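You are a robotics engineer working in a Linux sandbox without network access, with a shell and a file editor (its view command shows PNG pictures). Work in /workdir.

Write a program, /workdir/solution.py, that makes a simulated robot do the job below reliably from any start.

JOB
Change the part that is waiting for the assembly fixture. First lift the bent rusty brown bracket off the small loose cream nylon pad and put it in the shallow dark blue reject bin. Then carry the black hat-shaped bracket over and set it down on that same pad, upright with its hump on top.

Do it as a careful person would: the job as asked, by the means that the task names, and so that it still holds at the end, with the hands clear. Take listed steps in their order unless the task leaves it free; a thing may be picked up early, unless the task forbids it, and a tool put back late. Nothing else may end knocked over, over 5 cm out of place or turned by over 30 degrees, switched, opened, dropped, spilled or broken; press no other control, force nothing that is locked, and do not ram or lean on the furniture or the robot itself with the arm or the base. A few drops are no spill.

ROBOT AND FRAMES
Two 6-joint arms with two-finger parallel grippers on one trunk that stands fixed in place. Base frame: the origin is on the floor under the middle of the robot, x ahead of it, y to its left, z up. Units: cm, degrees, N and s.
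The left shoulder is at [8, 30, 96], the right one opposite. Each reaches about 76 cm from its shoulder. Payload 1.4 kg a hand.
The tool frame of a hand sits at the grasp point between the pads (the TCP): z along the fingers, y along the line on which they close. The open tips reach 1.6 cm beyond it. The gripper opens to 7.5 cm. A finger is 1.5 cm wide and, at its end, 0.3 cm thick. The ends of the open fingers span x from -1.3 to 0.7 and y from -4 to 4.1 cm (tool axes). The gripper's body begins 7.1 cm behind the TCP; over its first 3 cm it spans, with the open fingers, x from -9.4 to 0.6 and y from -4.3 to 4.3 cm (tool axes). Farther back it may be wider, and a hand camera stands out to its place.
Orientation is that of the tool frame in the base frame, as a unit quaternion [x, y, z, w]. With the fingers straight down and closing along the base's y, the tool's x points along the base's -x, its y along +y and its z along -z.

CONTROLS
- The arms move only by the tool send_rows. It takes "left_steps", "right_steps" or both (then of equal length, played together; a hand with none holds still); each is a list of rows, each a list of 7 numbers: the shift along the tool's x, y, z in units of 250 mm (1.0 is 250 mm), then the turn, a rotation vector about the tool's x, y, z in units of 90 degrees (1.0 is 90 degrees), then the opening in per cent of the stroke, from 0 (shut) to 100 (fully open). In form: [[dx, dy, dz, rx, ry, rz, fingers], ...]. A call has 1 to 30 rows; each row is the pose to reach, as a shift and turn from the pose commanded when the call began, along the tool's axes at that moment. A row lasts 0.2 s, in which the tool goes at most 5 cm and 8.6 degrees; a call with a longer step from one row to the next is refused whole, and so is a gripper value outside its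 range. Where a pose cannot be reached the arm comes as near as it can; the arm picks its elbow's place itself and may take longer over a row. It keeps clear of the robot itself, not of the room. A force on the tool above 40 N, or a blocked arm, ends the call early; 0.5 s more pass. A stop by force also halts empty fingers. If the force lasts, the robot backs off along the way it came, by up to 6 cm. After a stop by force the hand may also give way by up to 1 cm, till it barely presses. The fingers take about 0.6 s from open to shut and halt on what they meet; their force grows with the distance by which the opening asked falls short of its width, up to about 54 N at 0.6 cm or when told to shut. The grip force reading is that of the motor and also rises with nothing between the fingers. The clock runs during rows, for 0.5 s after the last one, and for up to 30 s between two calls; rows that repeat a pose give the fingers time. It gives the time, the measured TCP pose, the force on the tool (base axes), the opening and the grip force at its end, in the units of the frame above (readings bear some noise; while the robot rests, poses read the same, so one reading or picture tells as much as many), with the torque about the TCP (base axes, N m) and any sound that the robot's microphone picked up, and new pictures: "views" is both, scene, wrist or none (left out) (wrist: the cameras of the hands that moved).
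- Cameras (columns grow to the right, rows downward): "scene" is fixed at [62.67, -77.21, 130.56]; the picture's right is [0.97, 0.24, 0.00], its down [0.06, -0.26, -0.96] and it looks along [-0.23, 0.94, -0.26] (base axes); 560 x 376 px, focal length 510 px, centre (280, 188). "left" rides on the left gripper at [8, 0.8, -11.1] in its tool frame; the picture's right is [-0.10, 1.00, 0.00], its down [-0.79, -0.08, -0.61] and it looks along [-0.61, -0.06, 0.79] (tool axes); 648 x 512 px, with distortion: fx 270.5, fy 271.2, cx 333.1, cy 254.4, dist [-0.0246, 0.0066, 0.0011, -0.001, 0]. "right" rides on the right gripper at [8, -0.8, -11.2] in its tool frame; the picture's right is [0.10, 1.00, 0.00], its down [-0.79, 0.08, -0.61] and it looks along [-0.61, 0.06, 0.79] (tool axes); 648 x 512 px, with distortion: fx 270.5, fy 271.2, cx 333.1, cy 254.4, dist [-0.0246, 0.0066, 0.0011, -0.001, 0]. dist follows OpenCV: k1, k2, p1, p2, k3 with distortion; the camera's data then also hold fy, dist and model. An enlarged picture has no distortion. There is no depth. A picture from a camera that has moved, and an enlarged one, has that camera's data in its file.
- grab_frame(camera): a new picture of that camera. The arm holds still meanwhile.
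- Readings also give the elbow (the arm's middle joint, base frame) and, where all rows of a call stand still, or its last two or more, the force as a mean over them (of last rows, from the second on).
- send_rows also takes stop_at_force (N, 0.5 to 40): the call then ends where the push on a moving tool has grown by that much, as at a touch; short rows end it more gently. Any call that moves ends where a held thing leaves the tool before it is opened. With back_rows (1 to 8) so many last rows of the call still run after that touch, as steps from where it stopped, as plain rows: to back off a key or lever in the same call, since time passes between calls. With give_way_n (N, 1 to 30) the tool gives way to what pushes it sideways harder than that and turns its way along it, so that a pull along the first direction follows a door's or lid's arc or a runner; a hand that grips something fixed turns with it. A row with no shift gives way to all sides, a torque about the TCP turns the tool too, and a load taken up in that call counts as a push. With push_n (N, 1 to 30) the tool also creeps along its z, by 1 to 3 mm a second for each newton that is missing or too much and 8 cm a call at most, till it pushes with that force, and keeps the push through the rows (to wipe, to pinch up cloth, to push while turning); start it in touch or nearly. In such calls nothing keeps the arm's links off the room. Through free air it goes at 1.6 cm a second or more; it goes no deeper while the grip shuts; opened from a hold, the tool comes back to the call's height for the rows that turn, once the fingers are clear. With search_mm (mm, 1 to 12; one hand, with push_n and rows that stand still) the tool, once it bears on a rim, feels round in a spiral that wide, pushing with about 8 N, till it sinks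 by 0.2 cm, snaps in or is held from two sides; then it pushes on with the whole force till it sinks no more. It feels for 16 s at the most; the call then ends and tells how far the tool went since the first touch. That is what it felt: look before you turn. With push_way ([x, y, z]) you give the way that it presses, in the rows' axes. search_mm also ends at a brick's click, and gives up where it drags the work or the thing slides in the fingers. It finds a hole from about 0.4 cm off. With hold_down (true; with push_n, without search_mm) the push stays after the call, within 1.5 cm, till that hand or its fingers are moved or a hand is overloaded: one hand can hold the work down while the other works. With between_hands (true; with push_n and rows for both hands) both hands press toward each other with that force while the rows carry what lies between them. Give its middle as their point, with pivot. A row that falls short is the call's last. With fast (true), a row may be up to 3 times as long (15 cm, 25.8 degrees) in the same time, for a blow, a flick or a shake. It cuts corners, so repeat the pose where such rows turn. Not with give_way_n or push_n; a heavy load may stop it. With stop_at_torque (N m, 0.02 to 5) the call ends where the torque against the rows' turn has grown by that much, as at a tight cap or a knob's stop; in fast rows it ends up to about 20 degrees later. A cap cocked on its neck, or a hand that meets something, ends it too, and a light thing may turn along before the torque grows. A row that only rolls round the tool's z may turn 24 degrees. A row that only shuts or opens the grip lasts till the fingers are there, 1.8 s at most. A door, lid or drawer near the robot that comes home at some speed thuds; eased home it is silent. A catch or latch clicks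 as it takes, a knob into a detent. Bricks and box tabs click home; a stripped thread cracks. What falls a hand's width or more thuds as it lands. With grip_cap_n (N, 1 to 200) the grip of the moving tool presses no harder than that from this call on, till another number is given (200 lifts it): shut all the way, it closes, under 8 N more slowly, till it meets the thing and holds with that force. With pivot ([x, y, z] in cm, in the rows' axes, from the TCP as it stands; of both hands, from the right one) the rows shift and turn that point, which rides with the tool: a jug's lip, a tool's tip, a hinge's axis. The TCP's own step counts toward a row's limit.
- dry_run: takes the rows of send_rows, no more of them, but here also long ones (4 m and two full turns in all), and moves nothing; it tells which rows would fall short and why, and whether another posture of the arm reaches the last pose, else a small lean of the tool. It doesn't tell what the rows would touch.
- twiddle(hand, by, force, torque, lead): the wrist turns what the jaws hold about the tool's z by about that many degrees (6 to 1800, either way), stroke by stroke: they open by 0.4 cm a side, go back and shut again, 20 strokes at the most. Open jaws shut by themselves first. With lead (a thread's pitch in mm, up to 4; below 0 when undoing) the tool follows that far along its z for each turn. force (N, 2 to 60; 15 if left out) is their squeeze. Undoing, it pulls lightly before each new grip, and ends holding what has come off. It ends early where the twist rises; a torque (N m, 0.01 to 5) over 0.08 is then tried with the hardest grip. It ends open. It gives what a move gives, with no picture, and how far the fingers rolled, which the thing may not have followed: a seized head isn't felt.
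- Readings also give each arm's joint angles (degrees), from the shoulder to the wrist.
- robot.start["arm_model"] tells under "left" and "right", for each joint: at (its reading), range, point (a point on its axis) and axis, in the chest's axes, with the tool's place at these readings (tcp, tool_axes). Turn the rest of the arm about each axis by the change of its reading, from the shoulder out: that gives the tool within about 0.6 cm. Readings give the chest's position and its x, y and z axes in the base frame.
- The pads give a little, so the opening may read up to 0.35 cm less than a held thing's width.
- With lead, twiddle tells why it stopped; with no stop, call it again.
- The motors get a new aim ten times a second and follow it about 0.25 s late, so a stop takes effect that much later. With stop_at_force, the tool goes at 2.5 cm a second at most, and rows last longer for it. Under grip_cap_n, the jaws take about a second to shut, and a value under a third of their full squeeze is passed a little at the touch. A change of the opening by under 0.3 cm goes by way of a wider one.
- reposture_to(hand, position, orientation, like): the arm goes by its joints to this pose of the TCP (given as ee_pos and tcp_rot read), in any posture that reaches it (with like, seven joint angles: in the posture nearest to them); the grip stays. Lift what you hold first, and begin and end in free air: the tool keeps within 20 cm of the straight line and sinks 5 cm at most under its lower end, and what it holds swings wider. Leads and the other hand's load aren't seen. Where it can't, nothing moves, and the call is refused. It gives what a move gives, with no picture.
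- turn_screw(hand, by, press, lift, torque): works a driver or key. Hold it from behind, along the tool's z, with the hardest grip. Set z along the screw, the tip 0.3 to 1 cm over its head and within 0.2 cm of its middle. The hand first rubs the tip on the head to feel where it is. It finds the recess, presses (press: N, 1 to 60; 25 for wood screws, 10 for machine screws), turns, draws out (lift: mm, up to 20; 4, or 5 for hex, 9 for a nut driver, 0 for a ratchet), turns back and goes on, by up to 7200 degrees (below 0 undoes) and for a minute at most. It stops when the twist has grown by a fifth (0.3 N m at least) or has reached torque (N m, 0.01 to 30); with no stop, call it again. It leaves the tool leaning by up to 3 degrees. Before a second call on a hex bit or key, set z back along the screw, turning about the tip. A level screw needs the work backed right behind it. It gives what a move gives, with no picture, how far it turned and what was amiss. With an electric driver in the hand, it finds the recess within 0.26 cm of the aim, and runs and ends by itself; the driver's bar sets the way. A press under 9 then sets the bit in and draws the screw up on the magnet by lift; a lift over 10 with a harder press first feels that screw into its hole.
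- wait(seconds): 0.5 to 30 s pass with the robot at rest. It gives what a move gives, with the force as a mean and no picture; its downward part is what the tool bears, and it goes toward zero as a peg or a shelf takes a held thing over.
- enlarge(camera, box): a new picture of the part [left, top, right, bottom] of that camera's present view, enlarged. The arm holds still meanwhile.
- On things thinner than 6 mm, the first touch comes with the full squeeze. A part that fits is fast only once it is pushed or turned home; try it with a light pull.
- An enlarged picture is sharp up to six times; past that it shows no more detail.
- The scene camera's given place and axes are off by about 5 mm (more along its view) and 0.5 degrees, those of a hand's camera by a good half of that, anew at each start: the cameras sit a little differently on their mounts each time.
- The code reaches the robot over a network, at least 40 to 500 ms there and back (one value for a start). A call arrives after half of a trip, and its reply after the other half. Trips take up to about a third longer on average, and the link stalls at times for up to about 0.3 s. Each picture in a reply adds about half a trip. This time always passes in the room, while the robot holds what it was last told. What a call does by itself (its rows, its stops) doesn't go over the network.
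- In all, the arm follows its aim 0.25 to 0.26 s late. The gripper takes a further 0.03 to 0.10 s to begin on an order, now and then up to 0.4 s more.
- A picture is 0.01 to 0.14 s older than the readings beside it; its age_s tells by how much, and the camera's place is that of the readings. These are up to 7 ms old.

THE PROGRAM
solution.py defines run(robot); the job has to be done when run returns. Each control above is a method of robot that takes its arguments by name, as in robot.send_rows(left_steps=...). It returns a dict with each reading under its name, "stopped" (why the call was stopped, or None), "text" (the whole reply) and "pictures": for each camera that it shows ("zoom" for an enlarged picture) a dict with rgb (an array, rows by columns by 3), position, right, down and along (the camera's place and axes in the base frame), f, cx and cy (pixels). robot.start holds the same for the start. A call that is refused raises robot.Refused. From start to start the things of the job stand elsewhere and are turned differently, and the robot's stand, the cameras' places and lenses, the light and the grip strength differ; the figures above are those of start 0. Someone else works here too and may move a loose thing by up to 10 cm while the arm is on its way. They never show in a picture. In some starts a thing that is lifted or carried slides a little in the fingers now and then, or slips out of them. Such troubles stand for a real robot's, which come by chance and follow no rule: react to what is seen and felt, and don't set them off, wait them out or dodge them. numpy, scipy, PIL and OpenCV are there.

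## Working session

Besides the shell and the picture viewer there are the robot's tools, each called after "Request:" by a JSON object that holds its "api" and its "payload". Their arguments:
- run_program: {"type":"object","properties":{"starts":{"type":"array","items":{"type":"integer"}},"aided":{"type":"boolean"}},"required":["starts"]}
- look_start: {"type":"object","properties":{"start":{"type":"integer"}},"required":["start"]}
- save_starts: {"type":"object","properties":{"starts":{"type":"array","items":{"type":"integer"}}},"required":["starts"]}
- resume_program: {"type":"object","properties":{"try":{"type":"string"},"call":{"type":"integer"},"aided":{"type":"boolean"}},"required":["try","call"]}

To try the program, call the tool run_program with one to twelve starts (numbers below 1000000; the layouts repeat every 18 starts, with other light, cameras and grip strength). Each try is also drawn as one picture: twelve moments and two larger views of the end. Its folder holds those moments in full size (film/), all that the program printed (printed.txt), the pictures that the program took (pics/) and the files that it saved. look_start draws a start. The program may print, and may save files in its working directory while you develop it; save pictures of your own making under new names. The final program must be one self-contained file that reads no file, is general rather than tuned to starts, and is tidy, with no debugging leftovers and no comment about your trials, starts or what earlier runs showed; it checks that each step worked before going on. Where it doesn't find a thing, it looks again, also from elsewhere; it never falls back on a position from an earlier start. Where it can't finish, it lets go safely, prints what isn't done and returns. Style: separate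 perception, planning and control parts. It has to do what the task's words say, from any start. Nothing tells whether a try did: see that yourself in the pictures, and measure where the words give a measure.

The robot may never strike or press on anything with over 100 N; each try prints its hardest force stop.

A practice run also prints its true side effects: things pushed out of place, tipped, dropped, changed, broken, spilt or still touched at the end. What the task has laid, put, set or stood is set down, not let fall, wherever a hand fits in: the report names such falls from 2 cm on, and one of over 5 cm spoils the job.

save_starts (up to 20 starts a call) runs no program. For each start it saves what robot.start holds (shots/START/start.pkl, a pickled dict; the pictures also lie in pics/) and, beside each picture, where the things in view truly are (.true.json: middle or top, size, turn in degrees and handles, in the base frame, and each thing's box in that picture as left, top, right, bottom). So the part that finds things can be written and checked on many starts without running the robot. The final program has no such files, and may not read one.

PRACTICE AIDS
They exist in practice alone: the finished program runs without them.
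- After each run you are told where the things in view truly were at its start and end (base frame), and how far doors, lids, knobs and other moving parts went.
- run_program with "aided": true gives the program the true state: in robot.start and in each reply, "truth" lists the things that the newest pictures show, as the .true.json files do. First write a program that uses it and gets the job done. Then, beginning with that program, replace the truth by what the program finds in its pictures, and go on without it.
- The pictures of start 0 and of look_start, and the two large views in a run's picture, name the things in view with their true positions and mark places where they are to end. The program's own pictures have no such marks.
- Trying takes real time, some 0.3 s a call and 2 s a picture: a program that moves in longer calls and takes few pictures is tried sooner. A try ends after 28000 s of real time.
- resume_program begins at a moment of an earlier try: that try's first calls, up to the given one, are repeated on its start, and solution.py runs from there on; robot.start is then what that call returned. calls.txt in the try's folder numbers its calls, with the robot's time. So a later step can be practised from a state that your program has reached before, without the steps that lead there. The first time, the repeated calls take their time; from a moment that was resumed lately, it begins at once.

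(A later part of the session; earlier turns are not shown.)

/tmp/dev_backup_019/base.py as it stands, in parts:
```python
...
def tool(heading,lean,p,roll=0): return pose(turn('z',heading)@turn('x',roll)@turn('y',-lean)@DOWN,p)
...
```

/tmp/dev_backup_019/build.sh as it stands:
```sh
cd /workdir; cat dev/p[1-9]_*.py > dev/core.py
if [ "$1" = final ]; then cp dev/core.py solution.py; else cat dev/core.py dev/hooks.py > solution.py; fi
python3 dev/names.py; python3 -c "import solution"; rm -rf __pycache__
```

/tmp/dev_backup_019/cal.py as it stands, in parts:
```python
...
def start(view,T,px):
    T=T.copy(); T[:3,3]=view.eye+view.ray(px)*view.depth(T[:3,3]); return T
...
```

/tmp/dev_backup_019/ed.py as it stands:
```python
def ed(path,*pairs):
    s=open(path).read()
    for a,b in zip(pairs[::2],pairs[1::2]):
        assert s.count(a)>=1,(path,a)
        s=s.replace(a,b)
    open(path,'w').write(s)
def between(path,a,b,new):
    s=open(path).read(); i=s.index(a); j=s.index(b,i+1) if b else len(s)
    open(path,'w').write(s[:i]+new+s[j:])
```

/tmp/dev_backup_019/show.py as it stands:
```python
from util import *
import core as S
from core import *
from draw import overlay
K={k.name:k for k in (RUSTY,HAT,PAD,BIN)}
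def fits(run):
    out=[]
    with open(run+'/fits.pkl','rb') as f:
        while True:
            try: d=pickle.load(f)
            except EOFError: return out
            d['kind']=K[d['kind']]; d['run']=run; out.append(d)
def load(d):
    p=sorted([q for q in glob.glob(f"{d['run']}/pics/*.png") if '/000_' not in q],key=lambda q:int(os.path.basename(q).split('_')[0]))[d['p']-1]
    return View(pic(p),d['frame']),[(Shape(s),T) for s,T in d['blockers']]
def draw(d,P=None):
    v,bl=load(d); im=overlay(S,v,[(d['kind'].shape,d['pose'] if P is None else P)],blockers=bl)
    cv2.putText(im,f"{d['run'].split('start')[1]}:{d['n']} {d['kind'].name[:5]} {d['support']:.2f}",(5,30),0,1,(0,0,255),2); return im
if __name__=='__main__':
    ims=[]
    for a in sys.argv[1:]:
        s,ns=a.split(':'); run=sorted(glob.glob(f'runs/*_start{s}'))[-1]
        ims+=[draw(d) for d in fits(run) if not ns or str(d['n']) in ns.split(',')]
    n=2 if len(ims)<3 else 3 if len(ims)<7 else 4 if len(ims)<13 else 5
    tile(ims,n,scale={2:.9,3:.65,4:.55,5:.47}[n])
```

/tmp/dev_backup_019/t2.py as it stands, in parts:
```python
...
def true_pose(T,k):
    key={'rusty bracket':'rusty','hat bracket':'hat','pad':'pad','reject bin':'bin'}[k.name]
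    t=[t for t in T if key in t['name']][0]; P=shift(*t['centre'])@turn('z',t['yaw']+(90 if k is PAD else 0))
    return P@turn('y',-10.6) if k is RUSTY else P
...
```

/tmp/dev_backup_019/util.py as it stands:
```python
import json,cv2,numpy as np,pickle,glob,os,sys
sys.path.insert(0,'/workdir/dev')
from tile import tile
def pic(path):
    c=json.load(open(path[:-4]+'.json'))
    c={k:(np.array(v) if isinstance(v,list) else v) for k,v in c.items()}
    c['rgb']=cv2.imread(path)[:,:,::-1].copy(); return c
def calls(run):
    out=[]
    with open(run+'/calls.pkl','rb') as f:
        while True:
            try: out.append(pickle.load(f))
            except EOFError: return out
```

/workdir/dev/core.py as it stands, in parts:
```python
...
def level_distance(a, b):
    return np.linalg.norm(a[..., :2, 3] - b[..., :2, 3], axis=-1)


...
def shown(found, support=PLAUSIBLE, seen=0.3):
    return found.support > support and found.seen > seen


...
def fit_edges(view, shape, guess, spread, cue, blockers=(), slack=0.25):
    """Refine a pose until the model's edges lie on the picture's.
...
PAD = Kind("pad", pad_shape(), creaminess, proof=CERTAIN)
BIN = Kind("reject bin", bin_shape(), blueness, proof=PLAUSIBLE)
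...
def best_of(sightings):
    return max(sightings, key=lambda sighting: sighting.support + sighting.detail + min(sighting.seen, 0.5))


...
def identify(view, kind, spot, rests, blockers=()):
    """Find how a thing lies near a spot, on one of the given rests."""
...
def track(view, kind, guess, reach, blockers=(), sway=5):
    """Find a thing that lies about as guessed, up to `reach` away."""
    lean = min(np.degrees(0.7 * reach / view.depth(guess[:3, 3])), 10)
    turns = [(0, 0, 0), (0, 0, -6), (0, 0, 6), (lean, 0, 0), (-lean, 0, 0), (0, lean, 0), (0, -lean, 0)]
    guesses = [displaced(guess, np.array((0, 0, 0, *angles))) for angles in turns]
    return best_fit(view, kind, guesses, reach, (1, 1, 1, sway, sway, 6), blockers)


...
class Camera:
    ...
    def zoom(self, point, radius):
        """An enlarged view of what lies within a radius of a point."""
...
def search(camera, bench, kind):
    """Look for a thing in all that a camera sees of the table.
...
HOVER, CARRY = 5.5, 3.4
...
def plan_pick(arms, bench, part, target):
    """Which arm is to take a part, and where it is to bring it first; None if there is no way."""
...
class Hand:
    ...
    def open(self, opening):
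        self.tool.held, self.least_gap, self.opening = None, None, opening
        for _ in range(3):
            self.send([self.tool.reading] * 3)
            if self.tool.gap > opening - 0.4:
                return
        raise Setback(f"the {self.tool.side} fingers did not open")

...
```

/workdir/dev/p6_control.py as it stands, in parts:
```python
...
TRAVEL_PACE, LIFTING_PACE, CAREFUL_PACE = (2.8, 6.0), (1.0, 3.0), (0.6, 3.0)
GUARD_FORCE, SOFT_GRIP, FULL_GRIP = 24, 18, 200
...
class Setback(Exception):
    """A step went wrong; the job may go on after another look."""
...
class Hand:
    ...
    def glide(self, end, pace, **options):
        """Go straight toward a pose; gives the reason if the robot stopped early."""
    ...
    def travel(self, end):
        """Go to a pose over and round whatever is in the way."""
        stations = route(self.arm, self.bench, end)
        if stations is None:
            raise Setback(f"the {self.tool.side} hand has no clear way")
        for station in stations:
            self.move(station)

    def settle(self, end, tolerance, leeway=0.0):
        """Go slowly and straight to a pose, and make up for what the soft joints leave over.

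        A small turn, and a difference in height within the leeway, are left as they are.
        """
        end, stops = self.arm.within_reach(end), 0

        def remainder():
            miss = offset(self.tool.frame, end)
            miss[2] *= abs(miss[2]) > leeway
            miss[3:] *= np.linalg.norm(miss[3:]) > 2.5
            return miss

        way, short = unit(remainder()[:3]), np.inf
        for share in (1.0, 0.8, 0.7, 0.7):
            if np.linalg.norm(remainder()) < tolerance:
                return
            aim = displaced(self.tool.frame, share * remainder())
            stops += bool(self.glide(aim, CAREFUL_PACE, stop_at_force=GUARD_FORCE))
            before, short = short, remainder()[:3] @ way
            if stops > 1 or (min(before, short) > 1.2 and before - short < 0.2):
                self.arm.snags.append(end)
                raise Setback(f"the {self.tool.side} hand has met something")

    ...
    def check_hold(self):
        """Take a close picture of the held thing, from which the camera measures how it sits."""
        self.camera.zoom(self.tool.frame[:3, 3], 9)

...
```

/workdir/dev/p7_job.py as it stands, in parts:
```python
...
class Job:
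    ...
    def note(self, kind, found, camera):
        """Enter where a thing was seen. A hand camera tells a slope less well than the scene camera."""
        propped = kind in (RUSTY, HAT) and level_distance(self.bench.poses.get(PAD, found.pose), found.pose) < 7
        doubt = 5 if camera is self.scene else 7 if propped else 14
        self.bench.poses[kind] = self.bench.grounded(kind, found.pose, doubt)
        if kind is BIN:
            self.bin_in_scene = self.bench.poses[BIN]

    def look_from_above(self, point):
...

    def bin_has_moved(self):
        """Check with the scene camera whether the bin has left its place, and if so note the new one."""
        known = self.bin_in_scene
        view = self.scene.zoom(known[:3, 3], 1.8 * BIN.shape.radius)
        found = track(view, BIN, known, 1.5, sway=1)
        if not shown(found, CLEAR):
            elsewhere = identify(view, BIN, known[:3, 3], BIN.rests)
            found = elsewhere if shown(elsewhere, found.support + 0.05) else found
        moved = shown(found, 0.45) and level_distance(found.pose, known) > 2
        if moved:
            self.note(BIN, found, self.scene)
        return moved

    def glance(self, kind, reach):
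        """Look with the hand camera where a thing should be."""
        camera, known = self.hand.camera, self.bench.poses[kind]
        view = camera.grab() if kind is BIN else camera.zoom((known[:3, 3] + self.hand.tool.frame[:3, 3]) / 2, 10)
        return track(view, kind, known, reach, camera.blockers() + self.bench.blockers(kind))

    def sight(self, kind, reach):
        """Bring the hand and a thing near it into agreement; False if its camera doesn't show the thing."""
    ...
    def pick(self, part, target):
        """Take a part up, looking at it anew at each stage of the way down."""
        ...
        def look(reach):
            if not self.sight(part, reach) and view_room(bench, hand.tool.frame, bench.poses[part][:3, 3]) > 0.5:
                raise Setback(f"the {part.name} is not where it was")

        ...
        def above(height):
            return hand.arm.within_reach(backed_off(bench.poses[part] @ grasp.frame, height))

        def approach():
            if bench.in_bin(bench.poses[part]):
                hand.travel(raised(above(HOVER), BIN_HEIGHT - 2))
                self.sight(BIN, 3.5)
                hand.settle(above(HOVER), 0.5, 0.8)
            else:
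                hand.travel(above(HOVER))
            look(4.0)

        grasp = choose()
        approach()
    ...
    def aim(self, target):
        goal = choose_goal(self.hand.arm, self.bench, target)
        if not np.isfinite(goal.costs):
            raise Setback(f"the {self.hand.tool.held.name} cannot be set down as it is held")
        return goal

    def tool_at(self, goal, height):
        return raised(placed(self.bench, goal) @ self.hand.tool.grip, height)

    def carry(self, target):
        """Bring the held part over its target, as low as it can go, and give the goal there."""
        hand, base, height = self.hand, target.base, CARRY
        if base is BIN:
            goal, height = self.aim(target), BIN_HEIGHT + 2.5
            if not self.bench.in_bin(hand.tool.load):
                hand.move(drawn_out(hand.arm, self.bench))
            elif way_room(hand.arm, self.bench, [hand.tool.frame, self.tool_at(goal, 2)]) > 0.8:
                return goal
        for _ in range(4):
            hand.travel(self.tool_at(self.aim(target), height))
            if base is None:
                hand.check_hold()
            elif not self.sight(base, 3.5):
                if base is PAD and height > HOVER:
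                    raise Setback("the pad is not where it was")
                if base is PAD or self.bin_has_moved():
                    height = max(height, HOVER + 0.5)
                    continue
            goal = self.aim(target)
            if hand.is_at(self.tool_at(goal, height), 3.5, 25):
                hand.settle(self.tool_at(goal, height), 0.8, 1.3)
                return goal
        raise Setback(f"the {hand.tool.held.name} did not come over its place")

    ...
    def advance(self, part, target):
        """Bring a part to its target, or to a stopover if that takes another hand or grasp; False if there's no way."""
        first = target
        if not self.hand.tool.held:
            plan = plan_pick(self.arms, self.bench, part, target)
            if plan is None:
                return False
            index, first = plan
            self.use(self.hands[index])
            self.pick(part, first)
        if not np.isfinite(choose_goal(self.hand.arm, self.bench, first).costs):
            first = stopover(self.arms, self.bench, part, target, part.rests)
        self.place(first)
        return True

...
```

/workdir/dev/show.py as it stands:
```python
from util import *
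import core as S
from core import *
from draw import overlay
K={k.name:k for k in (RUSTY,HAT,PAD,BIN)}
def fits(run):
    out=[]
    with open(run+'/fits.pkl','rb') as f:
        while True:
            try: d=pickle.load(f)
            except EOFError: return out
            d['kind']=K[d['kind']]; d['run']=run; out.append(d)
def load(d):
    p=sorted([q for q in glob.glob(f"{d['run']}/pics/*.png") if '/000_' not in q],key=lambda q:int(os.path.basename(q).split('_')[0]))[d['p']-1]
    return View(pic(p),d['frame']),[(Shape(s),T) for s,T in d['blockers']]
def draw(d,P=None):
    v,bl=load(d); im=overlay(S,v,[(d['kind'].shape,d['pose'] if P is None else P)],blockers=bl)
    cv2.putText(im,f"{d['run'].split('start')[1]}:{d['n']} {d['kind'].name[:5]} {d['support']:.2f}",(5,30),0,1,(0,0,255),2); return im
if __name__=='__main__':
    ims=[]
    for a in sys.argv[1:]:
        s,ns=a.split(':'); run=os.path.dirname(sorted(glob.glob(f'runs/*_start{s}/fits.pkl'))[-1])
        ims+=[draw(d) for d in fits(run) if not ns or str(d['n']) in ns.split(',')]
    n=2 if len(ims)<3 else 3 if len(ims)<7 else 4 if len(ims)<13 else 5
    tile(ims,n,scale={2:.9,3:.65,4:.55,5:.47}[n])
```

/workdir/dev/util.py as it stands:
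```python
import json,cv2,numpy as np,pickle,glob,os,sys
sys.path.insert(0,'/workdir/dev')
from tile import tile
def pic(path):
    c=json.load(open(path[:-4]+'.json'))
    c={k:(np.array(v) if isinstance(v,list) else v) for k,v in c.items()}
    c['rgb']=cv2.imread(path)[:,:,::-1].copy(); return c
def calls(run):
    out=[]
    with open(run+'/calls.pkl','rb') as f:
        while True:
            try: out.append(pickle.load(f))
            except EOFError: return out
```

```bash
cd /workdir && grep -E "^\[(4[2-9]|5[0-8]) " runs/022_start243/log.txt | grep -v fingers | cut -c1-150; ls runs/022_start243/film
```

```text
[42 69s]    track rusty bracket [53.4  0.8 91.1] y-59 t6 s0.83 v1.00 d[ 0.6 -0.  -0. ] [ 2. -6.  1.]
[43 72s]     mv r 5 [ 53.   -0.5 105. ] h30 r8 l41 err [0.  0.  0.1] 0 gap 7.5 F [-8. -5. -6.] 
[44 78s]     mv r 25 [ 24.5 -30.  105. ] h0 r0 l14 err [0.4 0.1 0.2] 0 gap 7.5 F [2. 1. 2.] 
[44 78s] GRASP rusty bracket left [53.1  1.2 92. ] h-59 r0 l32 op6.4 c0.0 sp2.5 rm3.6
[45 84s]     mv l 25 [ 53.1   1.2 105.4] h-59 r6 l43 err [-0.2  0.2  0.8] 1 gap 6.4 F [-5.  3. -2.] 
[46 85s]     mv l 6 [53.1  1.2 97.5] h-59 r1 l34 err [ 0.1 -0.3  0.1] 1 gap 6.4 F [-12.   7.  -4.] 
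[47 85s]    track rusty bracket [52.  -0.9 91.3] y-65 t1 s0.99 v1.00 d[-1.4 -1.7  0.1] [-0. -1. -6.]
[47 85s]    align l same drift [ 1.3  1.8 -0.1] twist [-3.  1. -5.]
[47 85s] GRASP rusty bracket left [53.1  1.2 92. ] h-59 r0 l32 op6.4 c0.0 sp2.6 rm3.6
[48 88s]     mv l 7 [53.1  1.2 97.5] h-59 r1 l33 err [ 0.1  0.3 -0.3] 1 gap 6.4 F [-4.  2. -2.] 
[49 90s]     mv l 8 [53.1  1.2 94.9] h-59 r1 l33 err [0.1 0.  0.7] 1 gap 6.4 F [-0.  0.  3.] 
[50 90s]    track rusty bracket [53.3  0.8 91.2] y-59 t0 s0.99 v1.00 d[-0.2  0.   0. ] [ 0. -0. -0.]
[50 90s]    align l same drift [ 1.5  1.8 -0.2] twist [-3.  1. -5.]
[51 94s]     mv l 11 [53.1  1.2 92. ] h-59 r1 l33 err [0.6 0.1 3.8] 5 gap 6.4 F [ 2. -3. 14.] 
[52 96s]     mv l 10 [53.3  1.3 92.8] h-59 r1 l33 err [0.5 0.3 2.5] 4 gap 6.4 F [-6.  2. 17.] 
[53 99s]     mv l 8 [53.3  1.3 93. ] h-59 r1 l33 err [0.2 0.1 1.8] 3 gap 6.4 F [-2.  0. 25.] 
[54 100s]     mv l 7 [53.3  1.3 92.9] h-59 r1 l32 err [0.2 0.3 1.5] 2 gap 6.4 F [ 1. -1. 30.] 
[55 100s]    track rusty bracket [53.3  0.9 90.4] y-59 t1 s0.99 v1.00 d[-0.1  0.1 -0.8] [-0.  1.  0.]
[55 100s]    align l same drift [1.5 1.7 0.6] twist [-4.  1. -5.]
[56 105s]     mv l 15 [ 53.5   1.4 104. ] h-59 r7 l39 err [-0.3 -0.3 -7.8] 10 gap 6.4 F [-3.  1.  6.] 
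[57 108s]     mv l 14 [ 53.5   1.4 104. ] h-59 r7 l39 err [ 0.  -0.3 -3.8] 5 gap 6.4 F [10. -4.  3.] 
[57 108s] SETBACK the left hand did not get through (it fell short)
[58 110s]     mv l 7 [ 53.5   1.1 104. ] h-59 r4 l41 err [-0.1  0.   0.2] 1 gap 6.4 F [ 9. -6.  4.] 
00_0s.png
01_12s.png
02_25s.png
03_53s.png
04_69s.png
05_91s.png
06_112s.png
07_147s.png
08_180s.png
09_214s.png
10_253s.png
11_287s.png
```

```bash
cd /workdir && grep -A1 -E "(track|identify) reject" runs/022_start259/log.txt | grep -E "reject|align" | cut -c1-130; cat > dev/t16.py <<'E'
from show import *
import re
T={}
for i in range(18): T[i]=true_pose(json.load(open(f'shots/{i}/pics/000_scene.true.json'))['things'],BIN)
for run in sorted(glob.glob('runs/019_*/fits.pkl')+glob.glob('runs/02*/fits.pkl')):
    s=int(re.search(r'start(\d+)',run)[1]); t=T[s%18]
    print(s,s%18,' '.join(f"{'S' if d['frame'][1,3]<-70 else 'h'}{d['name'][0]}{d['n']}:{d['pose'][0,3]-t[0,3]:.0f},{d['pose'][1,3]-t[1,3]:.0f}/{d['support']*100:.0f}" for d in fits(os.path.dirname(run)) if d['kind'] is BIN and d['support']>.4 and d['frame'][1,3]<-70))
E
sed -i '1a from t6 import true_pose' dev/t16.py; python3 dev/t16.py; python3 dev/show.py 259:6,7,108 241:6
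```

```text
[7 11s]    identify reject bin [47.3 16.6 94.1] y53 t3 s0.52 v1.00 
[8 11s]    identify reject bin [ 17.9 -70.6 101. ] y130 t3 s0.46 v1.01 
[9 11s]    identify reject bin [ 16.6 -84.   90.8] y141 t3 s0.44 v1.00 
[61 107s]    track reject bin [51.2 15.3 95.4] y50 t0 s0.85 v0.48 d[ 3.8 -1.4  0.4] [ 0.  0. -3.]
[61 107s]    align l SLID drift [-0.6 -0.1 -0.9] twist [-2.  1.  2.]
[64 115s]    track reject bin [47.3 16.7 94.1] y53 t3 s0.45 v1.00 d[-0.1  0.1 -0.9] [-3. -1.  0.]
[64 115s]    identify reject bin [47.3 16.7 94.2] y54 t3 s0.45 v1.00 
[108 186s]    track reject bin [47.9 16.2 94.1] y52 t2 s0.51 v1.00 d[ 0.5 -0.4 -0.9] [-2.  0. -2.]
[108 186s]    identify reject bin [45.3 16.1 93.5] y54 t3 s0.53 v1.00 
216 0 
217 1 
220 4 Si7:1,4/92 St32:1,3/91
222 6 
223 7 
226 10 
227 11 Si6:-0,1/85 St24:1,-3/76 St56:2,-7/69 St74:2,-7/78 St95:2,-7/78 St117:2,-7/74 St176:2,-7/80
228 12 
230 14 
231 15 
232 16 
236 2 
240 6 
241 7 
242 8 
244 10 Si6:0,1/76 Si7:14,25/80 St29:0,0/75
245 11 
246 12 
247 13 
249 15 
252 0 
254 2 Si6:0,0/83 St54:0,0/80
255 3 
257 5 Si6:0,-0/76 Si7:-0,-1/78 Si8:6,-10/50 Si9:-26,71/54 St26:0,0/63 Si26:0,0/63 St84:0,-1/74
222 6 
227 11 Si6:-0,1/87 St27:-0,2/70 St48:-0,1/72 St68:-0,1/74 St90:-0,1/73 St110:-0,1/70 St129:-0,1/69 St149:-0,1/69 St170:-0,1/67 Si170:-0,1/67 St189:-0,1/67 Si189:-0,1/68 St211:-0,1/68 St231:-0,1/68 Si231:-0,1/68 St250:-0,1/68 St270:-0,1/69
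236 2 
243 9 
244 10 Si6:0,1/76 Si7:14,25/80 St57:0,1/78 St78:0,0/78 St126:0,0/73 St143:0,0/69 St164:0,0/70 St194:0,0/77
248 14 
250 16 Si6:2,-0/86 St58:2,-0/80
251 17 Si6:-0,-2/90 St73:-0,-2/87
253 1 Si6:-1,5/87 St30:-1,4/73 St53:-1,0/64 Si53:-1,1/63 St80:-1,-0/69
256 4 Si7:-1,-0/92 Si57:4,9/41 St115:-1,-0/65 Si115:1,4/67
257 5 Si6:0,0/78 Si7:6,-11/49 Si8:-26,84/58 St69:-0,-1/69
259 7 
```

View /workdir/dev/t.png

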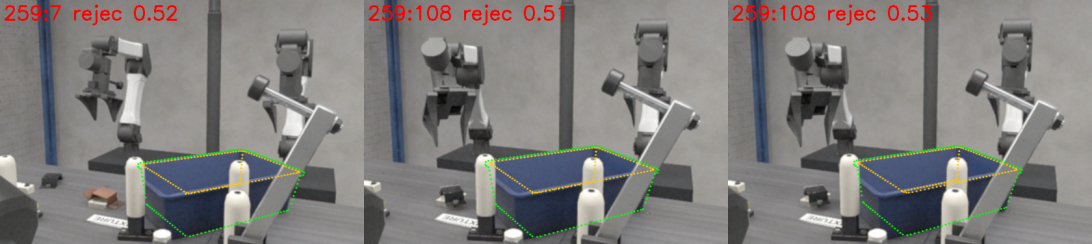

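```bash
cd /workdir && cat > dev/t16.py <<'E'
from show import *
from t6 import true_pose
import re
T={}
for i in range(18): T[i]=true_pose(json.load(open(f'shots/{i}/pics/000_scene.true.json'))['things'],BIN)
for run in sorted(glob.glob('runs/019_*/fits.pkl')+glob.glob('runs/02*/fits.pkl')):
    s=int(re.search(r'start(\d+)',run)[1]); t=T[s%18]
    F=[d for d in fits(os.path.dirname(run)) if d['kind'] is BIN and d['frame'][2,3]>118]
    first=max((d for d in F if d['n']<11 and np.linalg.norm(d['pose'][:3,3]-t[:3,3])<8),key=lambda d:d['support'],default=None)
    if not first: print(s,'none'); continue
    known=first['pose']; e=(known-t)[:3,3]; out=[f"{e[0]:.0f},{e[1]:.0f},{e[2]:.1f}/{first['support']*100:.0f} |"]
    for d in [d for d in F if d['name']=='track'][:5]:
        v,bl=load(d); st=fit_edges(v,BIN.shape,known,(.02,)*6,BIN.cue,slack=.1)
        out.append(f"{level_distance(d['pose'],known):.0f}cm {st.support*100:.0f}>{d['support']*100:.0f},")
    print(s,s%18,*out)
E
python3 dev/t16.py
```

```text
216 0 -0,0,0.3/75 | 0cm 73>72,
217 1 -0,-0,0.4/75 | 0cm 74>75, 0cm 72>71,
220 4 1,4,-1.5/92 | 0cm 90>91,
222 6 -1,1,0.2/88 | 0cm 86>87, 0cm 87>87, 0cm 86>87, 0cm 87>87, 0cm 86>87,
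223 7 0,0,-0.1/82 | 0cm 73>73, 0cm 83>83, 0cm 83>83,
226 10 -3,0,-0.6/84 | 2cm 76>73, 2cm 75>75, 2cm 77>75,
227 11 -0,1,-0.9/85 | 5cm 15>76, 8cm 17>69, 8cm 15>78, 8cm 15>78, 8cm 17>74,
228 12 -1,-1,0.1/85 | 0cm 79>79,
230 14 1,1,1.5/89 | 0cm 84>84,
231 15 -1,-0,-0.7/81 | 0cm 71>72,
232 16 0,0,0.4/91 | 0cm 87>87,
236 2 1,-1,0.6/89 | 0cm 85>85, 0cm 86>86, 0cm 80>80,
240 6 -0,1,-0.0/91 | 0cm 90>91, 0cm 90>90, 0cm 85>85,
241 7 -1,-0,0.4/84 | 0cm 73>73,
242 8 0,0,-0.0/87 | 0cm 87>87, 0cm 80>79,
244 10 0,1,0.3/76 | 0cm 74>75,
245 11 1,0,0.6/84 | 0cm 71>71,
246 12 0,0,1.4/85 | 0cm 79>79,
247 13 -0,2,0.5/83 | 4cm 78>79, 4cm 83>82, 4cm 84>82,
249 15 -0,-1,1.1/73 | 0cm 63>64, 0cm 56>56,
252 0 -0,-1,-0.4/92 | 0cm 66>66, 1cm 65>67, 0cm 89>89, 0cm 88>88, 0cm 85>86,
254 2 0,0,0.7/83 | 0cm 79>80,
255 3 2,2,0.5/89 | 0cm 80>80, 0cm 83>86,
257 5 -0,-1,2.0/78 | 2cm 57>63, 0cm 77>74,
222 6 -1,1,0.2/88 | 0cm 87>87, 0cm 87>86, 0cm 87>86, 0cm 87>87, 0cm 87>87,
227 11 -0,1,-0.7/87 | 1cm 71>70, 0cm 72>72, 0cm 74>74, 0cm 73>73, 0cm 70>70,
236 2 1,-1,0.6/89 | 0cm 84>84, 0cm 89>89,
243 9 -1,1,0.2/85 | 7cm 3>81, 7cm 5>76,
244 10 0,1,0.3/76 | 0cm 76>78, 0cm 77>78, 0cm 72>73, 0cm 67>69, 0cm 69>70,
248 14 -1,0,1.0/86 | 0cm 85>86, 0cm 85>86, 0cm 77>77,
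250 16 2,-0,1.5/86 | 0cm 78>80,
251 17 -0,-2,-0.1/90 | 0cm 80>87,
253 1 -1,5,-2.1/87 | 0cm 73>73, 4cm 59>64, 5cm 80>69,
256 4 -1,-0,1.5/92 | 1cm 27>30, 0cm 65>65,
257 5 0,0,1.5/78 | 1cm 75>69,
259 7 -4,1,-0.9/52 | 0cm 43>45, 1cm 48>51,
```

```bash
cd /workdir && python3 - <<'E'
import sys; sys.path.insert(0,'dev')
from ed import *
between('dev/p7_job.py','    def bin_has_moved(','    def glance(','''    def follow_bin(self):
        """Check with the scene camera whether the bin has left its place, and if so note the new one; True if so."""
        known = self.bin_in_scene
        view = self.scene.zoom(known[:3, 3], 1.8 * BIN.shape.radius)
        stayed = fit_edges(view, BIN.shape, known, (0.02,) * 6, BIN.cue, slack=0.1)
        if shown(stayed):
            return False
        found = best_of([track(view, BIN, known, 1.5, sway=1), identify(view, BIN, known[:3, 3], BIN.rests)])
        moved = shown(found, max(stayed.support + 0.2, 0.4)) and level_distance(found.pose, known) > 1.5
        if moved:
            self.note(BIN, found, self.scene)
        return moved

''')
ed('dev/p7_job.py','''            self.bin_in_scene = self.bench.poses[BIN]
''','''            self.bin_in_scene = found.pose
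''','''                hand.travel(above(HOVER))
            look(4.0)
''','''                hand.travel(above(HOVER))
                self.follow_bin()
            look(4.0)
''','''            hand.travel(self.tool_at(self.aim(target), height))
            if base is None:
                hand.check_hold()
            elif not self.sight(base, 3.5):
                if base is PAD and height > HOVER:
                    raise Setback("the pad is not where it was")
                if base is PAD or self.bin_has_moved():
                    height = max(height, HOVER + 0.5)
                    continue
''','''            hand.travel(self.tool_at(self.aim(target), height))
            self.follow_bin()
            if base is None:
                hand.check_hold()
            elif not self.sight(base, 3.5) and base is PAD:
                if height > HOVER:
                    raise Setback("the pad is not where it was")
                height = HOVER + 0.5
                continue
''','''        if not self.hand.tool.held:
            plan = plan_pick(''','''        if not self.hand.tool.held:
            self.follow_bin()
            plan = plan_pick(''','''            self.pick(part, first)
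''','''            self.pick(part, first)
            self.follow_bin()
''','self.bin_has_moved()','self.follow_bin()')
ed('dev/p6_control.py','''            stops += bool(self.glide(aim, CAREFUL_PACE, stop_at_force=GUARD_FORCE))
            before, short = short, remainder()[:3] @ way
            if stops > 1 or (min(before, short) > 1.2 and before - short < 0.2):
''','''            stops += bool(self.glide(aim, CAREFUL_PACE, stop_at_force=GUARD_FORCE))
            before, short = short, remainder()[:3] @ way
            if stops > 1 or (short > 3 and not stops) or (min(before, short) > 1.2 and before - short < 0.2):
''')
E
sh dev/build.sh
```

```text
(no output)
```

Request:
{"api": "run_program", "payload": {"starts": [222,227,243,259,4,199,206,215,240,252,242,217]}}

```text
start 222: the program ran to its end; ended at 204 s after 126 calls; force stops 0; side effects: none; picture: runs/030_start222/film.png
truly, at the start (base frame, cm): bent rusty bracket middle [53.0, -6.1, 91.9], turned -90.0 degrees; blue reject bin middle [43.3, 26.5, 95.0], turned -13.0 degrees; black hat bracket middle [41.7, -25.2, 91.1], turned -55.0 degrees; spare nylon rest pad middle [53.0, -6.3, 90.7], turned -90.0 degrees; reset button middle [63.3, -64.0, 98.3], slid to -0.0 (shut 0.0, open 0.4)
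truly, at the end (base frame, cm): bent rusty bracket middle [42.6, 22.1, 91.5], turned -86.0 degrees; blue reject bin middle [43.3, 26.5, 95.0], turned -13.0 degrees; black hat bracket middle [53.2, -6.1, 92.5], turned -24.0 degrees; spare nylon rest pad middle [53.0, -6.3, 90.7], turned -90.0 degrees
truly, parts that move: reset button slides from 0 (shut) to 4 (open) mm: -0 at the start, -0 to -0 on the way, -0 at the end; fixture clamp switch turns from 0 (shut) to 90 (open) degrees: 0 at the start, 0 to 0 on the way, 0 at the end; gun test button slides from 0 (shut) to 4 (open) mm: -0 at the start, -0 to -0 on the way, -0 at the end; main switch turns from 0 (shut) to 90 (open) degrees: 90 at the start, 90 to 90 on the way, 90 at the end; far clamp switch turns from 0 (shut) to 90 (open) degrees: 90 at the start, 90 to 90 on the way, 90 at the end; front right clamp arm turns from 0 (shut) to 115 (open) degrees: 115 at the start, 115 to 115 on the way, 115 at the end
Done: the rusty bracket is in the reject bin and the hat bracket stands on the pad.

start 227: the program ran to its end; ended at 203 s after 108 calls; force stops 0; side effects: none; picture: runs/030_start227/film.png
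truly, at the start (base frame, cm): bent rusty bracket middle [58.0, 0.3, 91.9], turned -90.0 degrees; blue reject bin middle [46.7, 33.6, 95.0], turned 3.0 degrees; black hat bracket middle [48.3, -14.0, 91.1], turned -62.0 degrees; spare nylon rest pad middle [58.0, 0.1, 90.7], turned -90.0 degrees
truly, at the end (base frame, cm): bent rusty bracket middle [48.3, 29.4, 91.5], turned -88.0 degrees; blue reject bin middle [46.7, 33.6, 95.0], turned 3.0 degrees; black hat bracket middle [56.7, -0.1, 92.5], turned 37.0 degrees; spare nylon rest pad middle [56.7, -0.8, 90.7], turned -85.0 degrees
Done: the rusty bracket is in the reject bin and the hat bracket stands on the pad.

start 243: the program ran to its end; ended at 200 s after 125 calls; force stops 0; side effects: none; picture: runs/030_start243/film.png
truly, at the start (base frame, cm): bent rusty bracket middle [63.0, -4.4, 91.9], turned -90.0 degrees; blue reject bin middle [50.3, 35.3, 95.0], turned -179.0 degrees; black hat bracket middle [64.7, -27.5, 91.1], turned 0.0 degrees; spare nylon rest pad middle [63.0, -4.6, 90.7], turned -90.0 degrees; fixture clamp switch middle [73.3, -39.0, 98.8], turned to 0.0 degrees (shut 0.0, open 90.0)
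truly, at the end (base frame, cm): bent rusty bracket middle [54.3, 44.7, 91.5], turned 73.0 degrees; blue reject bin middle [54.1, 40.1, 95.0], turned -179.0 degrees; black hat bracket middle [63.0, -5.1, 92.5], turned 31.0 degrees; spare nylon rest pad middle [62.9, -4.7, 90.7], turned -90.0 degrees
truly, parts that move: fixture clamp switch turns from 0 (shut) to 90 (open) degrees: 0 at the start, 0 to 0 on the way, 0 at the end; main switch turns from 0 (shut) to 90 (open) degrees: 90 at the start, 90 to 90 on the way, 90 at the end; front right clamp arm turns from 0 (shut) to 115 (open) degrees: 115 at the start, 115 to 115 on the way, 115 at the end; front left clamp arm turns from 0 (shut) to 115 (open) degrees: 115 at the start, 115 to 115 on the way, 115 at the end; gun test button slides from 0 (shut) to 4 (open) mm: -0 at the start, -0 to -0 on the way, -0 at the end; far clamp switch turns from 0 (shut) to 90 (open) degrees: 90 at the start, 90 to 90 on the way, 90 at the end; emergency stop button slides from 0 (shut) to 8 (open) mm: 0 at the start, 0 to 0 on the way, 0 at the end
Done: the rusty bracket is in the reject bin and the hat bracket stands on the pad.

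start 259: the program ran to its end; ended at 256 s after 150 calls; force stops 0; side effects: none; picture: runs/030_start259/film.png
truly, at the start (base frame, cm): bent rusty bracket middle [58.0, -9.5, 91.9], turned -90.0 degrees; blue reject bin middle [51.8, 15.2, 95.0], turned -132.0 degrees; black hat bracket middle [50.6, -31.3, 91.1], turned -157.0 degrees; spare nylon rest pad middle [58.0, -9.7, 90.7], turned -90.0 degrees
truly, at the end (base frame, cm): bent rusty bracket middle [52.2, 14.2, 91.5], turned -24.0 degrees; blue reject bin middle [51.8, 15.2, 95.0], turned -131.0 degrees; black hat bracket middle [58.4, -9.9, 92.5], turned -136.0 degrees; spare nylon rest pad middle [57.9, -9.9, 90.7], turned -90.0 degrees
truly, parts that move: fixture clamp switch turns from 0 (shut) to 90 (open) degrees: 0 at the start, 0 to 0 on the way, 0 at the end; main switch turns from 0 (shut) to 90 (open) degrees: 90 at the start, 90 to 90 on the way, 90 at the end; gun test button slides from 0 (shut) to 4 (open) mm: -0 at the start, -0 to -0 on the way, -0 at the end; far clamp switch turns from 0 (shut) to 90 (open) degrees: 90 at the start, 90 to 90 on the way, 90 at the end; reset button slides from 0 (shut) to 4 (open) mm: -0 at the start, -0 to -0 on the way, -0 at the end; front right clamp arm turns from 0 (shut) to 115 (open) degrees: 115 at the start, 115 to 115 on the way, 115 at the end
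Looking again: the rusty bracket is not where it was.
Looking again: the hat bracket has slipped.
Done: the rusty bracket is in the reject bin and the hat bracket stands on the pad.

start 4: the program ran to its end; ended at 305 s after 194 calls; force stops 0; side effects: none; picture: runs/030_start4/film.png
truly, at the start (base frame, cm): bent rusty bracket middle [58.0, -5.0, 91.9], turned -90.0 degrees; blue reject bin middle [49.2, 24.0, 95.0], turned 167.0 degrees; black hat bracket middle [51.0, -32.8, 91.1], turned -68.0 degrees; spare nylon rest pad middle [58.0, -5.2, 90.7], turned -90.0 degrees
truly, at the end (base frame, cm): bent rusty bracket middle [49.5, 29.1, 91.5], turned 76.0 degrees; blue reject bin middle [49.2, 24.0, 95.0], turned 167.0 degrees; black hat bracket middle [58.2, -5.8, 92.5], turned 39.0 degrees; spare nylon rest pad middle [57.8, -5.7, 90.7], turned -88.0 degrees
truly, parts that move: front left clamp arm turns from 0 (shut) to 115 (open) degrees: 115 at the start, 115 to 115 on the way, 115 at the end; fixture clamp switch turns from 0 (shut) to 90 (open) degrees: 0 at the start, 0 to 0 on the way, 0 at the end; gun test button slides from 0 (shut) to 4 (open) mm: -0 at the start, -0 to -0 on the way, -0 at the end; main switch turns from 0 (shut) to 90 (open) degrees: 90 at the start, 90 to 90 on the way, 90 at the end
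Looking again: the rusty bracket has slipped.
Done: the rusty bracket is in the reject bin and the hat bracket stands on the pad.

start 199: the program ran to its end; ended at 219 s after 133 calls; force stops 0; side effects: none; picture: runs/030_start199/film.png
truly, at the start (base frame, cm): bent rusty bracket middle [58.0, 13.1, 91.9], turned -90.0 degrees; blue reject bin middle [48.9, 42.3, 95.0], turned -18.0 degrees; black hat bracket middle [58.1, 2.2, 91.1], turned -10.0 degrees; spare nylon rest pad middle [58.0, 12.9, 90.7], turned -90.0 degrees; fixture clamp switch middle [68.3, -44.0, 98.8], turned to 0.0 degrees (shut 0.0, open 90.0)
truly, at the end (base frame, cm): bent rusty bracket middle [49.3, 44.0, 91.5], turned -108.0 degrees; blue reject bin middle [48.9, 42.3, 95.0], turned -18.0 degrees; black hat bracket middle [58.3, 13.0, 92.5], turned -29.0 degrees; spare nylon rest pad middle [58.0, 13.1, 90.7], turned -91.0 degrees
truly, parts that move: fixture clamp switch turns from 0 (shut) to 90 (open) degrees: 0 at the start, 0 to 0 on the way, 0 at the end; front left clamp arm turns from 0 (shut) to 115 (open) degrees: 115 at the start, 115 to 115 on the way, 115 at the end
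Looking again: the rusty bracket has slipped.
Done: the rusty bracket is in the reject bin and the hat bracket stands on the pad.

start 206: the program ran to its end; ended at 363 s after 189 calls; force stops 0; side effects: none; picture: runs/030_start206/film.png
truly, at the start (base frame, cm): bent rusty bracket middle [58.0, -0.3, 91.9], turned -90.0 degrees; blue reject bin middle [49.6, 22.6, 95.0], turned -1.0 degrees; black hat bracket middle [50.5, -17.8, 91.1], turned 125.0 degrees; spare nylon rest pad middle [58.0, -0.5, 90.7], turned -90.0 degrees
truly, at the end (base frame, cm): bent rusty bracket middle [50.0, 18.3, 91.5], turned -90.0 degrees; blue reject bin middle [49.6, 22.6, 95.0], turned -1.0 degrees; black hat bracket middle [58.3, -0.8, 92.5], turned -138.0 degrees; spare nylon rest pad middle [58.0, -0.8, 90.7], turned -89.0 degrees
truly, parts that move: fixture clamp switch turns from 0 (shut) to 90 (open) degrees: 0 at the start, 0 to 0 on the way, 0 at the end; main switch turns from 0 (shut) to 90 (open) degrees: 90 at the start, 90 to 90 on the way, 90 at the end; gun test button slides from 0 (shut) to 4 (open) mm: -0 at the start, -0 to -0 on the way, -0 at the end
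Looking again: the rusty bracket has slipped.
Looking again: the hat bracket has slipped.
Done: the rusty bracket is in the reject bin and the hat bracket stands on the pad.

start 215: the program ran to its end; ended at 238 s after 155 calls; force stops 0; side effects: none; picture: runs/030_start215/film.png
truly, at the start (base frame, cm): bent rusty bracket middle [68.0, -16.6, 91.9], turned -90.0 degrees; blue reject bin middle [57.8, 16.2, 95.0], turned 178.0 degrees; black hat bracket middle [59.8, -30.9, 91.1], turned 113.0 degrees; spare nylon rest pad middle [68.0, -16.8, 90.7], turned -90.0 degrees
truly, at the end (base frame, cm): bent rusty bracket middle [57.8, 11.7, 91.5], turned -74.0 degrees; blue reject bin middle [57.8, 16.2, 95.0], turned 178.0 degrees; black hat bracket middle [68.0, -16.6, 92.5], turned -151.0 degrees; spare nylon rest pad middle [68.0, -16.9, 90.7], turned -89.0 degrees
truly, parts that move: fixture clamp switch turns from 0 (shut) to 90 (open) degrees: 0 at the start, 0 to 0 on the way, 0 at the end; main switch turns from 0 (shut) to 90 (open) degrees: 90 at the start, 90 to 90 on the way, 90 at the end; front right clamp arm turns from 0 (shut) to 115 (open) degrees: 115 at the start, 115 to 115 on the way, 115 at the end; gun test button slides from 0 (shut) to 4 (open) mm: -0 at the start, -0 to -0 on the way, -0 at the end; far clamp switch turns from 0 (shut) to 90 (open) degrees: 90 at the start, 90 to 90 on the way, 90 at the end
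Looking again: the rusty bracket has slipped.
Done: the rusty bracket is in the reject bin and the hat bracket stands on the pad.

start 240: the program ran to its end; ended at 194 s after 114 calls; force stops 0; side effects: none; picture: runs/030_start240/film.png
truly, at the start (base frame, cm): bent rusty bracket middle [53.0, -6.1, 91.9], turned -90.0 degrees; blue reject bin middle [43.3, 26.5, 95.0], turned -13.0 degrees; black hat bracket middle [41.7, -25.2, 91.1], turned -55.0 degrees; spare nylon rest pad middle [53.0, -6.3, 90.7], turned -90.0 degrees; reset button middle [63.3, -64.0, 98.3], slid to -0.0 (shut 0.0, open 0.4)
truly, at the end (base frame, cm): bent rusty bracket middle [43.5, 21.9, 91.5], turned -84.0 degrees; blue reject bin middle [43.3, 26.5, 95.0], turned -13.0 degrees; black hat bracket middle [53.1, -6.2, 92.5], turned -36.0 degrees; spare nylon rest pad middle [53.0, -6.4, 90.7], turned -90.0 degrees; fixture clamp switch middle [63.3, -44.0, 98.8], turned to 0.0 degrees (shut 0.0, open 90.0)
truly, parts that move: reset button slides from 0 (shut) to 4 (open) mm: -0 at the start, -0 to -0 on the way, -0 at the end; fixture clamp switch turns from 0 (shut) to 90 (open) degrees: 0 at the start, 0 to 0 on the way, 0 at the end; main switch turns from 0 (shut) to 90 (open) degrees: 90 at the start, 90 to 90 on the way, 90 at the end; far clamp switch turns from 0 (shut) to 90 (open) degrees: 90 at the start, 90 to 90 on the way, 90 at the end; gun test button slides from 0 (shut) to 4 (open) mm: -0 at the start, -0 to -0 on the way, -0 at the end
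Done: the rusty bracket is in the reject bin and the hat bracket stands on the pad.

start 252: the program ran to its end; ended at 298 s after 178 calls; force stops 0; side effects: none; picture: runs/030_start252/film.png
truly, at the start (base frame, cm): bent rusty bracket middle [58.0, 14.8, 91.9], turned -90.0 degrees; blue reject bin middle [48.7, 49.7, 95.0], turned -25.0 degrees; black hat bracket middle [54.2, -9.8, 91.1], turned 64.0 degrees; spare nylon rest pad middle [58.0, 14.6, 90.7], turned -90.0 degrees
truly, at the end (base frame, cm): blue reject bin middle [48.7, 49.7, 95.0], turned -25.0 degrees; black hat bracket middle [58.4, 14.7, 92.5], turned -31.0 degrees; spare nylon rest pad middle [58.0, 14.7, 90.7], turned -90.0 degrees
truly, parts that move: fixture clamp switch turns from 0 (shut) to 90 (open) degrees: 0 at the start, 0 to 0 on the way, 0 at the end; main switch turns from 0 (shut) to 90 (open) degrees: 90 at the start, 90 to 90 on the way, 90 at the end; gun test button slides from 0 (shut) to 4 (open) mm: -0 at the start, -0 to -0 on the way, -0 at the end
Looking again: the hat bracket is not where it was.
Looking again: the hat bracket has slipped.
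Done: the rusty bracket is in the reject bin and the hat bracket stands on the pad.

start 242: the program ran to its end; ended at 494 s after 279 calls; force stops 0; side effects: none; picture: runs/030_start242/film.png
truly, at the start (base frame, cm): bent rusty bracket middle [58.0, -0.3, 91.9], turned -90.0 degrees; blue reject bin middle [49.6, 22.6, 95.0], turned -1.0 degrees; black hat bracket middle [50.5, -17.8, 91.1], turned 125.0 degrees; spare nylon rest pad middle [58.0, -0.5, 90.7], turned -90.0 degrees
truly, at the end (base frame, cm): bent rusty bracket middle [51.1, 18.5, 91.5], turned 107.0 degrees; blue reject bin middle [49.6, 22.6, 95.0], turned -1.0 degrees; black hat bracket middle [58.0, -0.7, 92.5], turned -135.0 degrees; spare nylon rest pad middle [57.8, -0.6, 90.7], turned -86.0 degrees
truly, parts that move: fixture clamp switch turns from 0 (shut) to 90 (open) degrees: 0 at the start, 0 to 0 on the way, 0 at the end; main switch turns from 0 (shut) to 90 (open) degrees: 90 at the start, 90 to 90 on the way, 90 at the end; gun test button slides from 0 (shut) to 4 (open) mm: -0 at the start, -0 to -0 on the way, -0 at the end
Looking again: the rusty bracket has slipped.
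Looking again: the rusty bracket is not where it was.
Looking again: the fingers did not get round the rusty bracket.
Looking again: the fingers did not get round the rusty bracket.
Looking again: the fingers did not get round the rusty bracket.
Done: the rusty bracket is in the reject bin and the hat bracket stands on the pad.

start 217: the program ran to its end; ended at 182 s after 113 calls; force stops 0; side effects: bracket was dragged, not carried; picture: runs/030_start217/film.png
truly, at the start (base frame, cm): bent rusty bracket middle [58.0, 13.1, 91.9], turned -90.0 degrees; blue reject bin middle [48.9, 42.3, 95.0], turned -18.0 degrees; black hat bracket middle [58.1, 2.2, 91.1], turned -10.0 degrees; spare nylon rest pad middle [58.0, 12.9, 90.7], turned -90.0 degrees
truly, at the end (base frame, cm): blue reject bin middle [48.9, 42.3, 95.0], turned -18.0 degrees; black hat bracket middle [63.7, -4.2, 91.1], turned -10.0 degrees; spare nylon rest pad middle [57.9, 12.7, 90.7], turned -90.0 degrees
truly, parts that move: front left clamp arm turns from 0 (shut) to 115 (open) degrees: 115 at the start, 115 to 115 on the way, 115 at the end; fixture clamp switch turns from 0 (shut) to 90 (open) degrees: 0 at the start, 0 to 0 on the way, 0 at the end; front right clamp arm turns from 0 (shut) to 115 (open) degrees: 115 at the start, 115 to 115 on the way, 115 at the end; main switch turns from 0 (shut) to 90 (open) degrees: 90 at the start, 90 to 90 on the way, 90 at the end
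Looking again: the hat bracket is not where it was.
Looking again: the right hand has no grasp on the hat bracket.
Not done: the hat bracket is not on the pad (the hands cannot get the hat bracket to its place).
```

```bash
cd /workdir && ls dev runs | tail -60 && wc -l dev/p*.py && cat dev/key.sh dev/lg.sh
```

```text
018_start224
018_start225
018_start229
018_start233
019_start216
019_start217
019_start220
019_start222
019_start223
019_start226
019_start227
019_start228
019_start230
019_start231
019_start232
019_start236
020_start222
021_start240
021_start241
021_start242
021_start244
021_start245
021_start246
021_start247
021_start249
021_start252
021_start254
021_start255
021_start257
022_start222
022_start227
022_start236
022_start243
022_start244
022_start248
022_start250
022_start251
022_start253
022_start256
022_start257
022_start259
023_start227
024_start227
025_start252
026_start240
027_start227
028_start222
029_start227
030_start199
030_start206
030_start215
030_start217
030_start222
030_start227
030_start240
030_start242
030_start243
030_start252
030_start259
030_start4
  229 dev/p1_geometry.py
  151 dev/p2_fit.py
  172 dev/p3_search.py
  232 dev/p4_state.py
  393 dev/p5_plan.py
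  188 dev/p6_control.py
  316 dev/p7_job.py
    6 dev/pics.py
 1687 total
sh /workdir/dev/lg.sh $1 $2 $3 | grep -A1 -E "SETB|GRASP|GOAL|ident.*s0\.[6-9]|TOUCH|SLIDE" | awk '/SETB|GRASP|GOAL|ident.*s0\.[6-9]|TOUCH|SLIDE/{print; p=($0~/SETB/); next} p&&/ mv /{print; p=0}' | sed -e 's/ F \[.*\]//' | cut -c1-105 | uniq -f2
# lg.sh START FROM TO : part of the log
d=$(ls -d /workdir/runs/*_start$1 | tail -1); grep -v "  fingers" $d/log.txt | awk -F'[[ ]' -v a=$2 -v b=$3 '$2>=a && $2<=b' | sed -e 's/stopped in row.*/STOP/' -e 's/  */ /g' -e 's/\[ /[/g' -e 's/ \]/]/g' -e 's/\.\([] ]\)/\1/g' -e 's/ bracket//' | cut -c1-130
```

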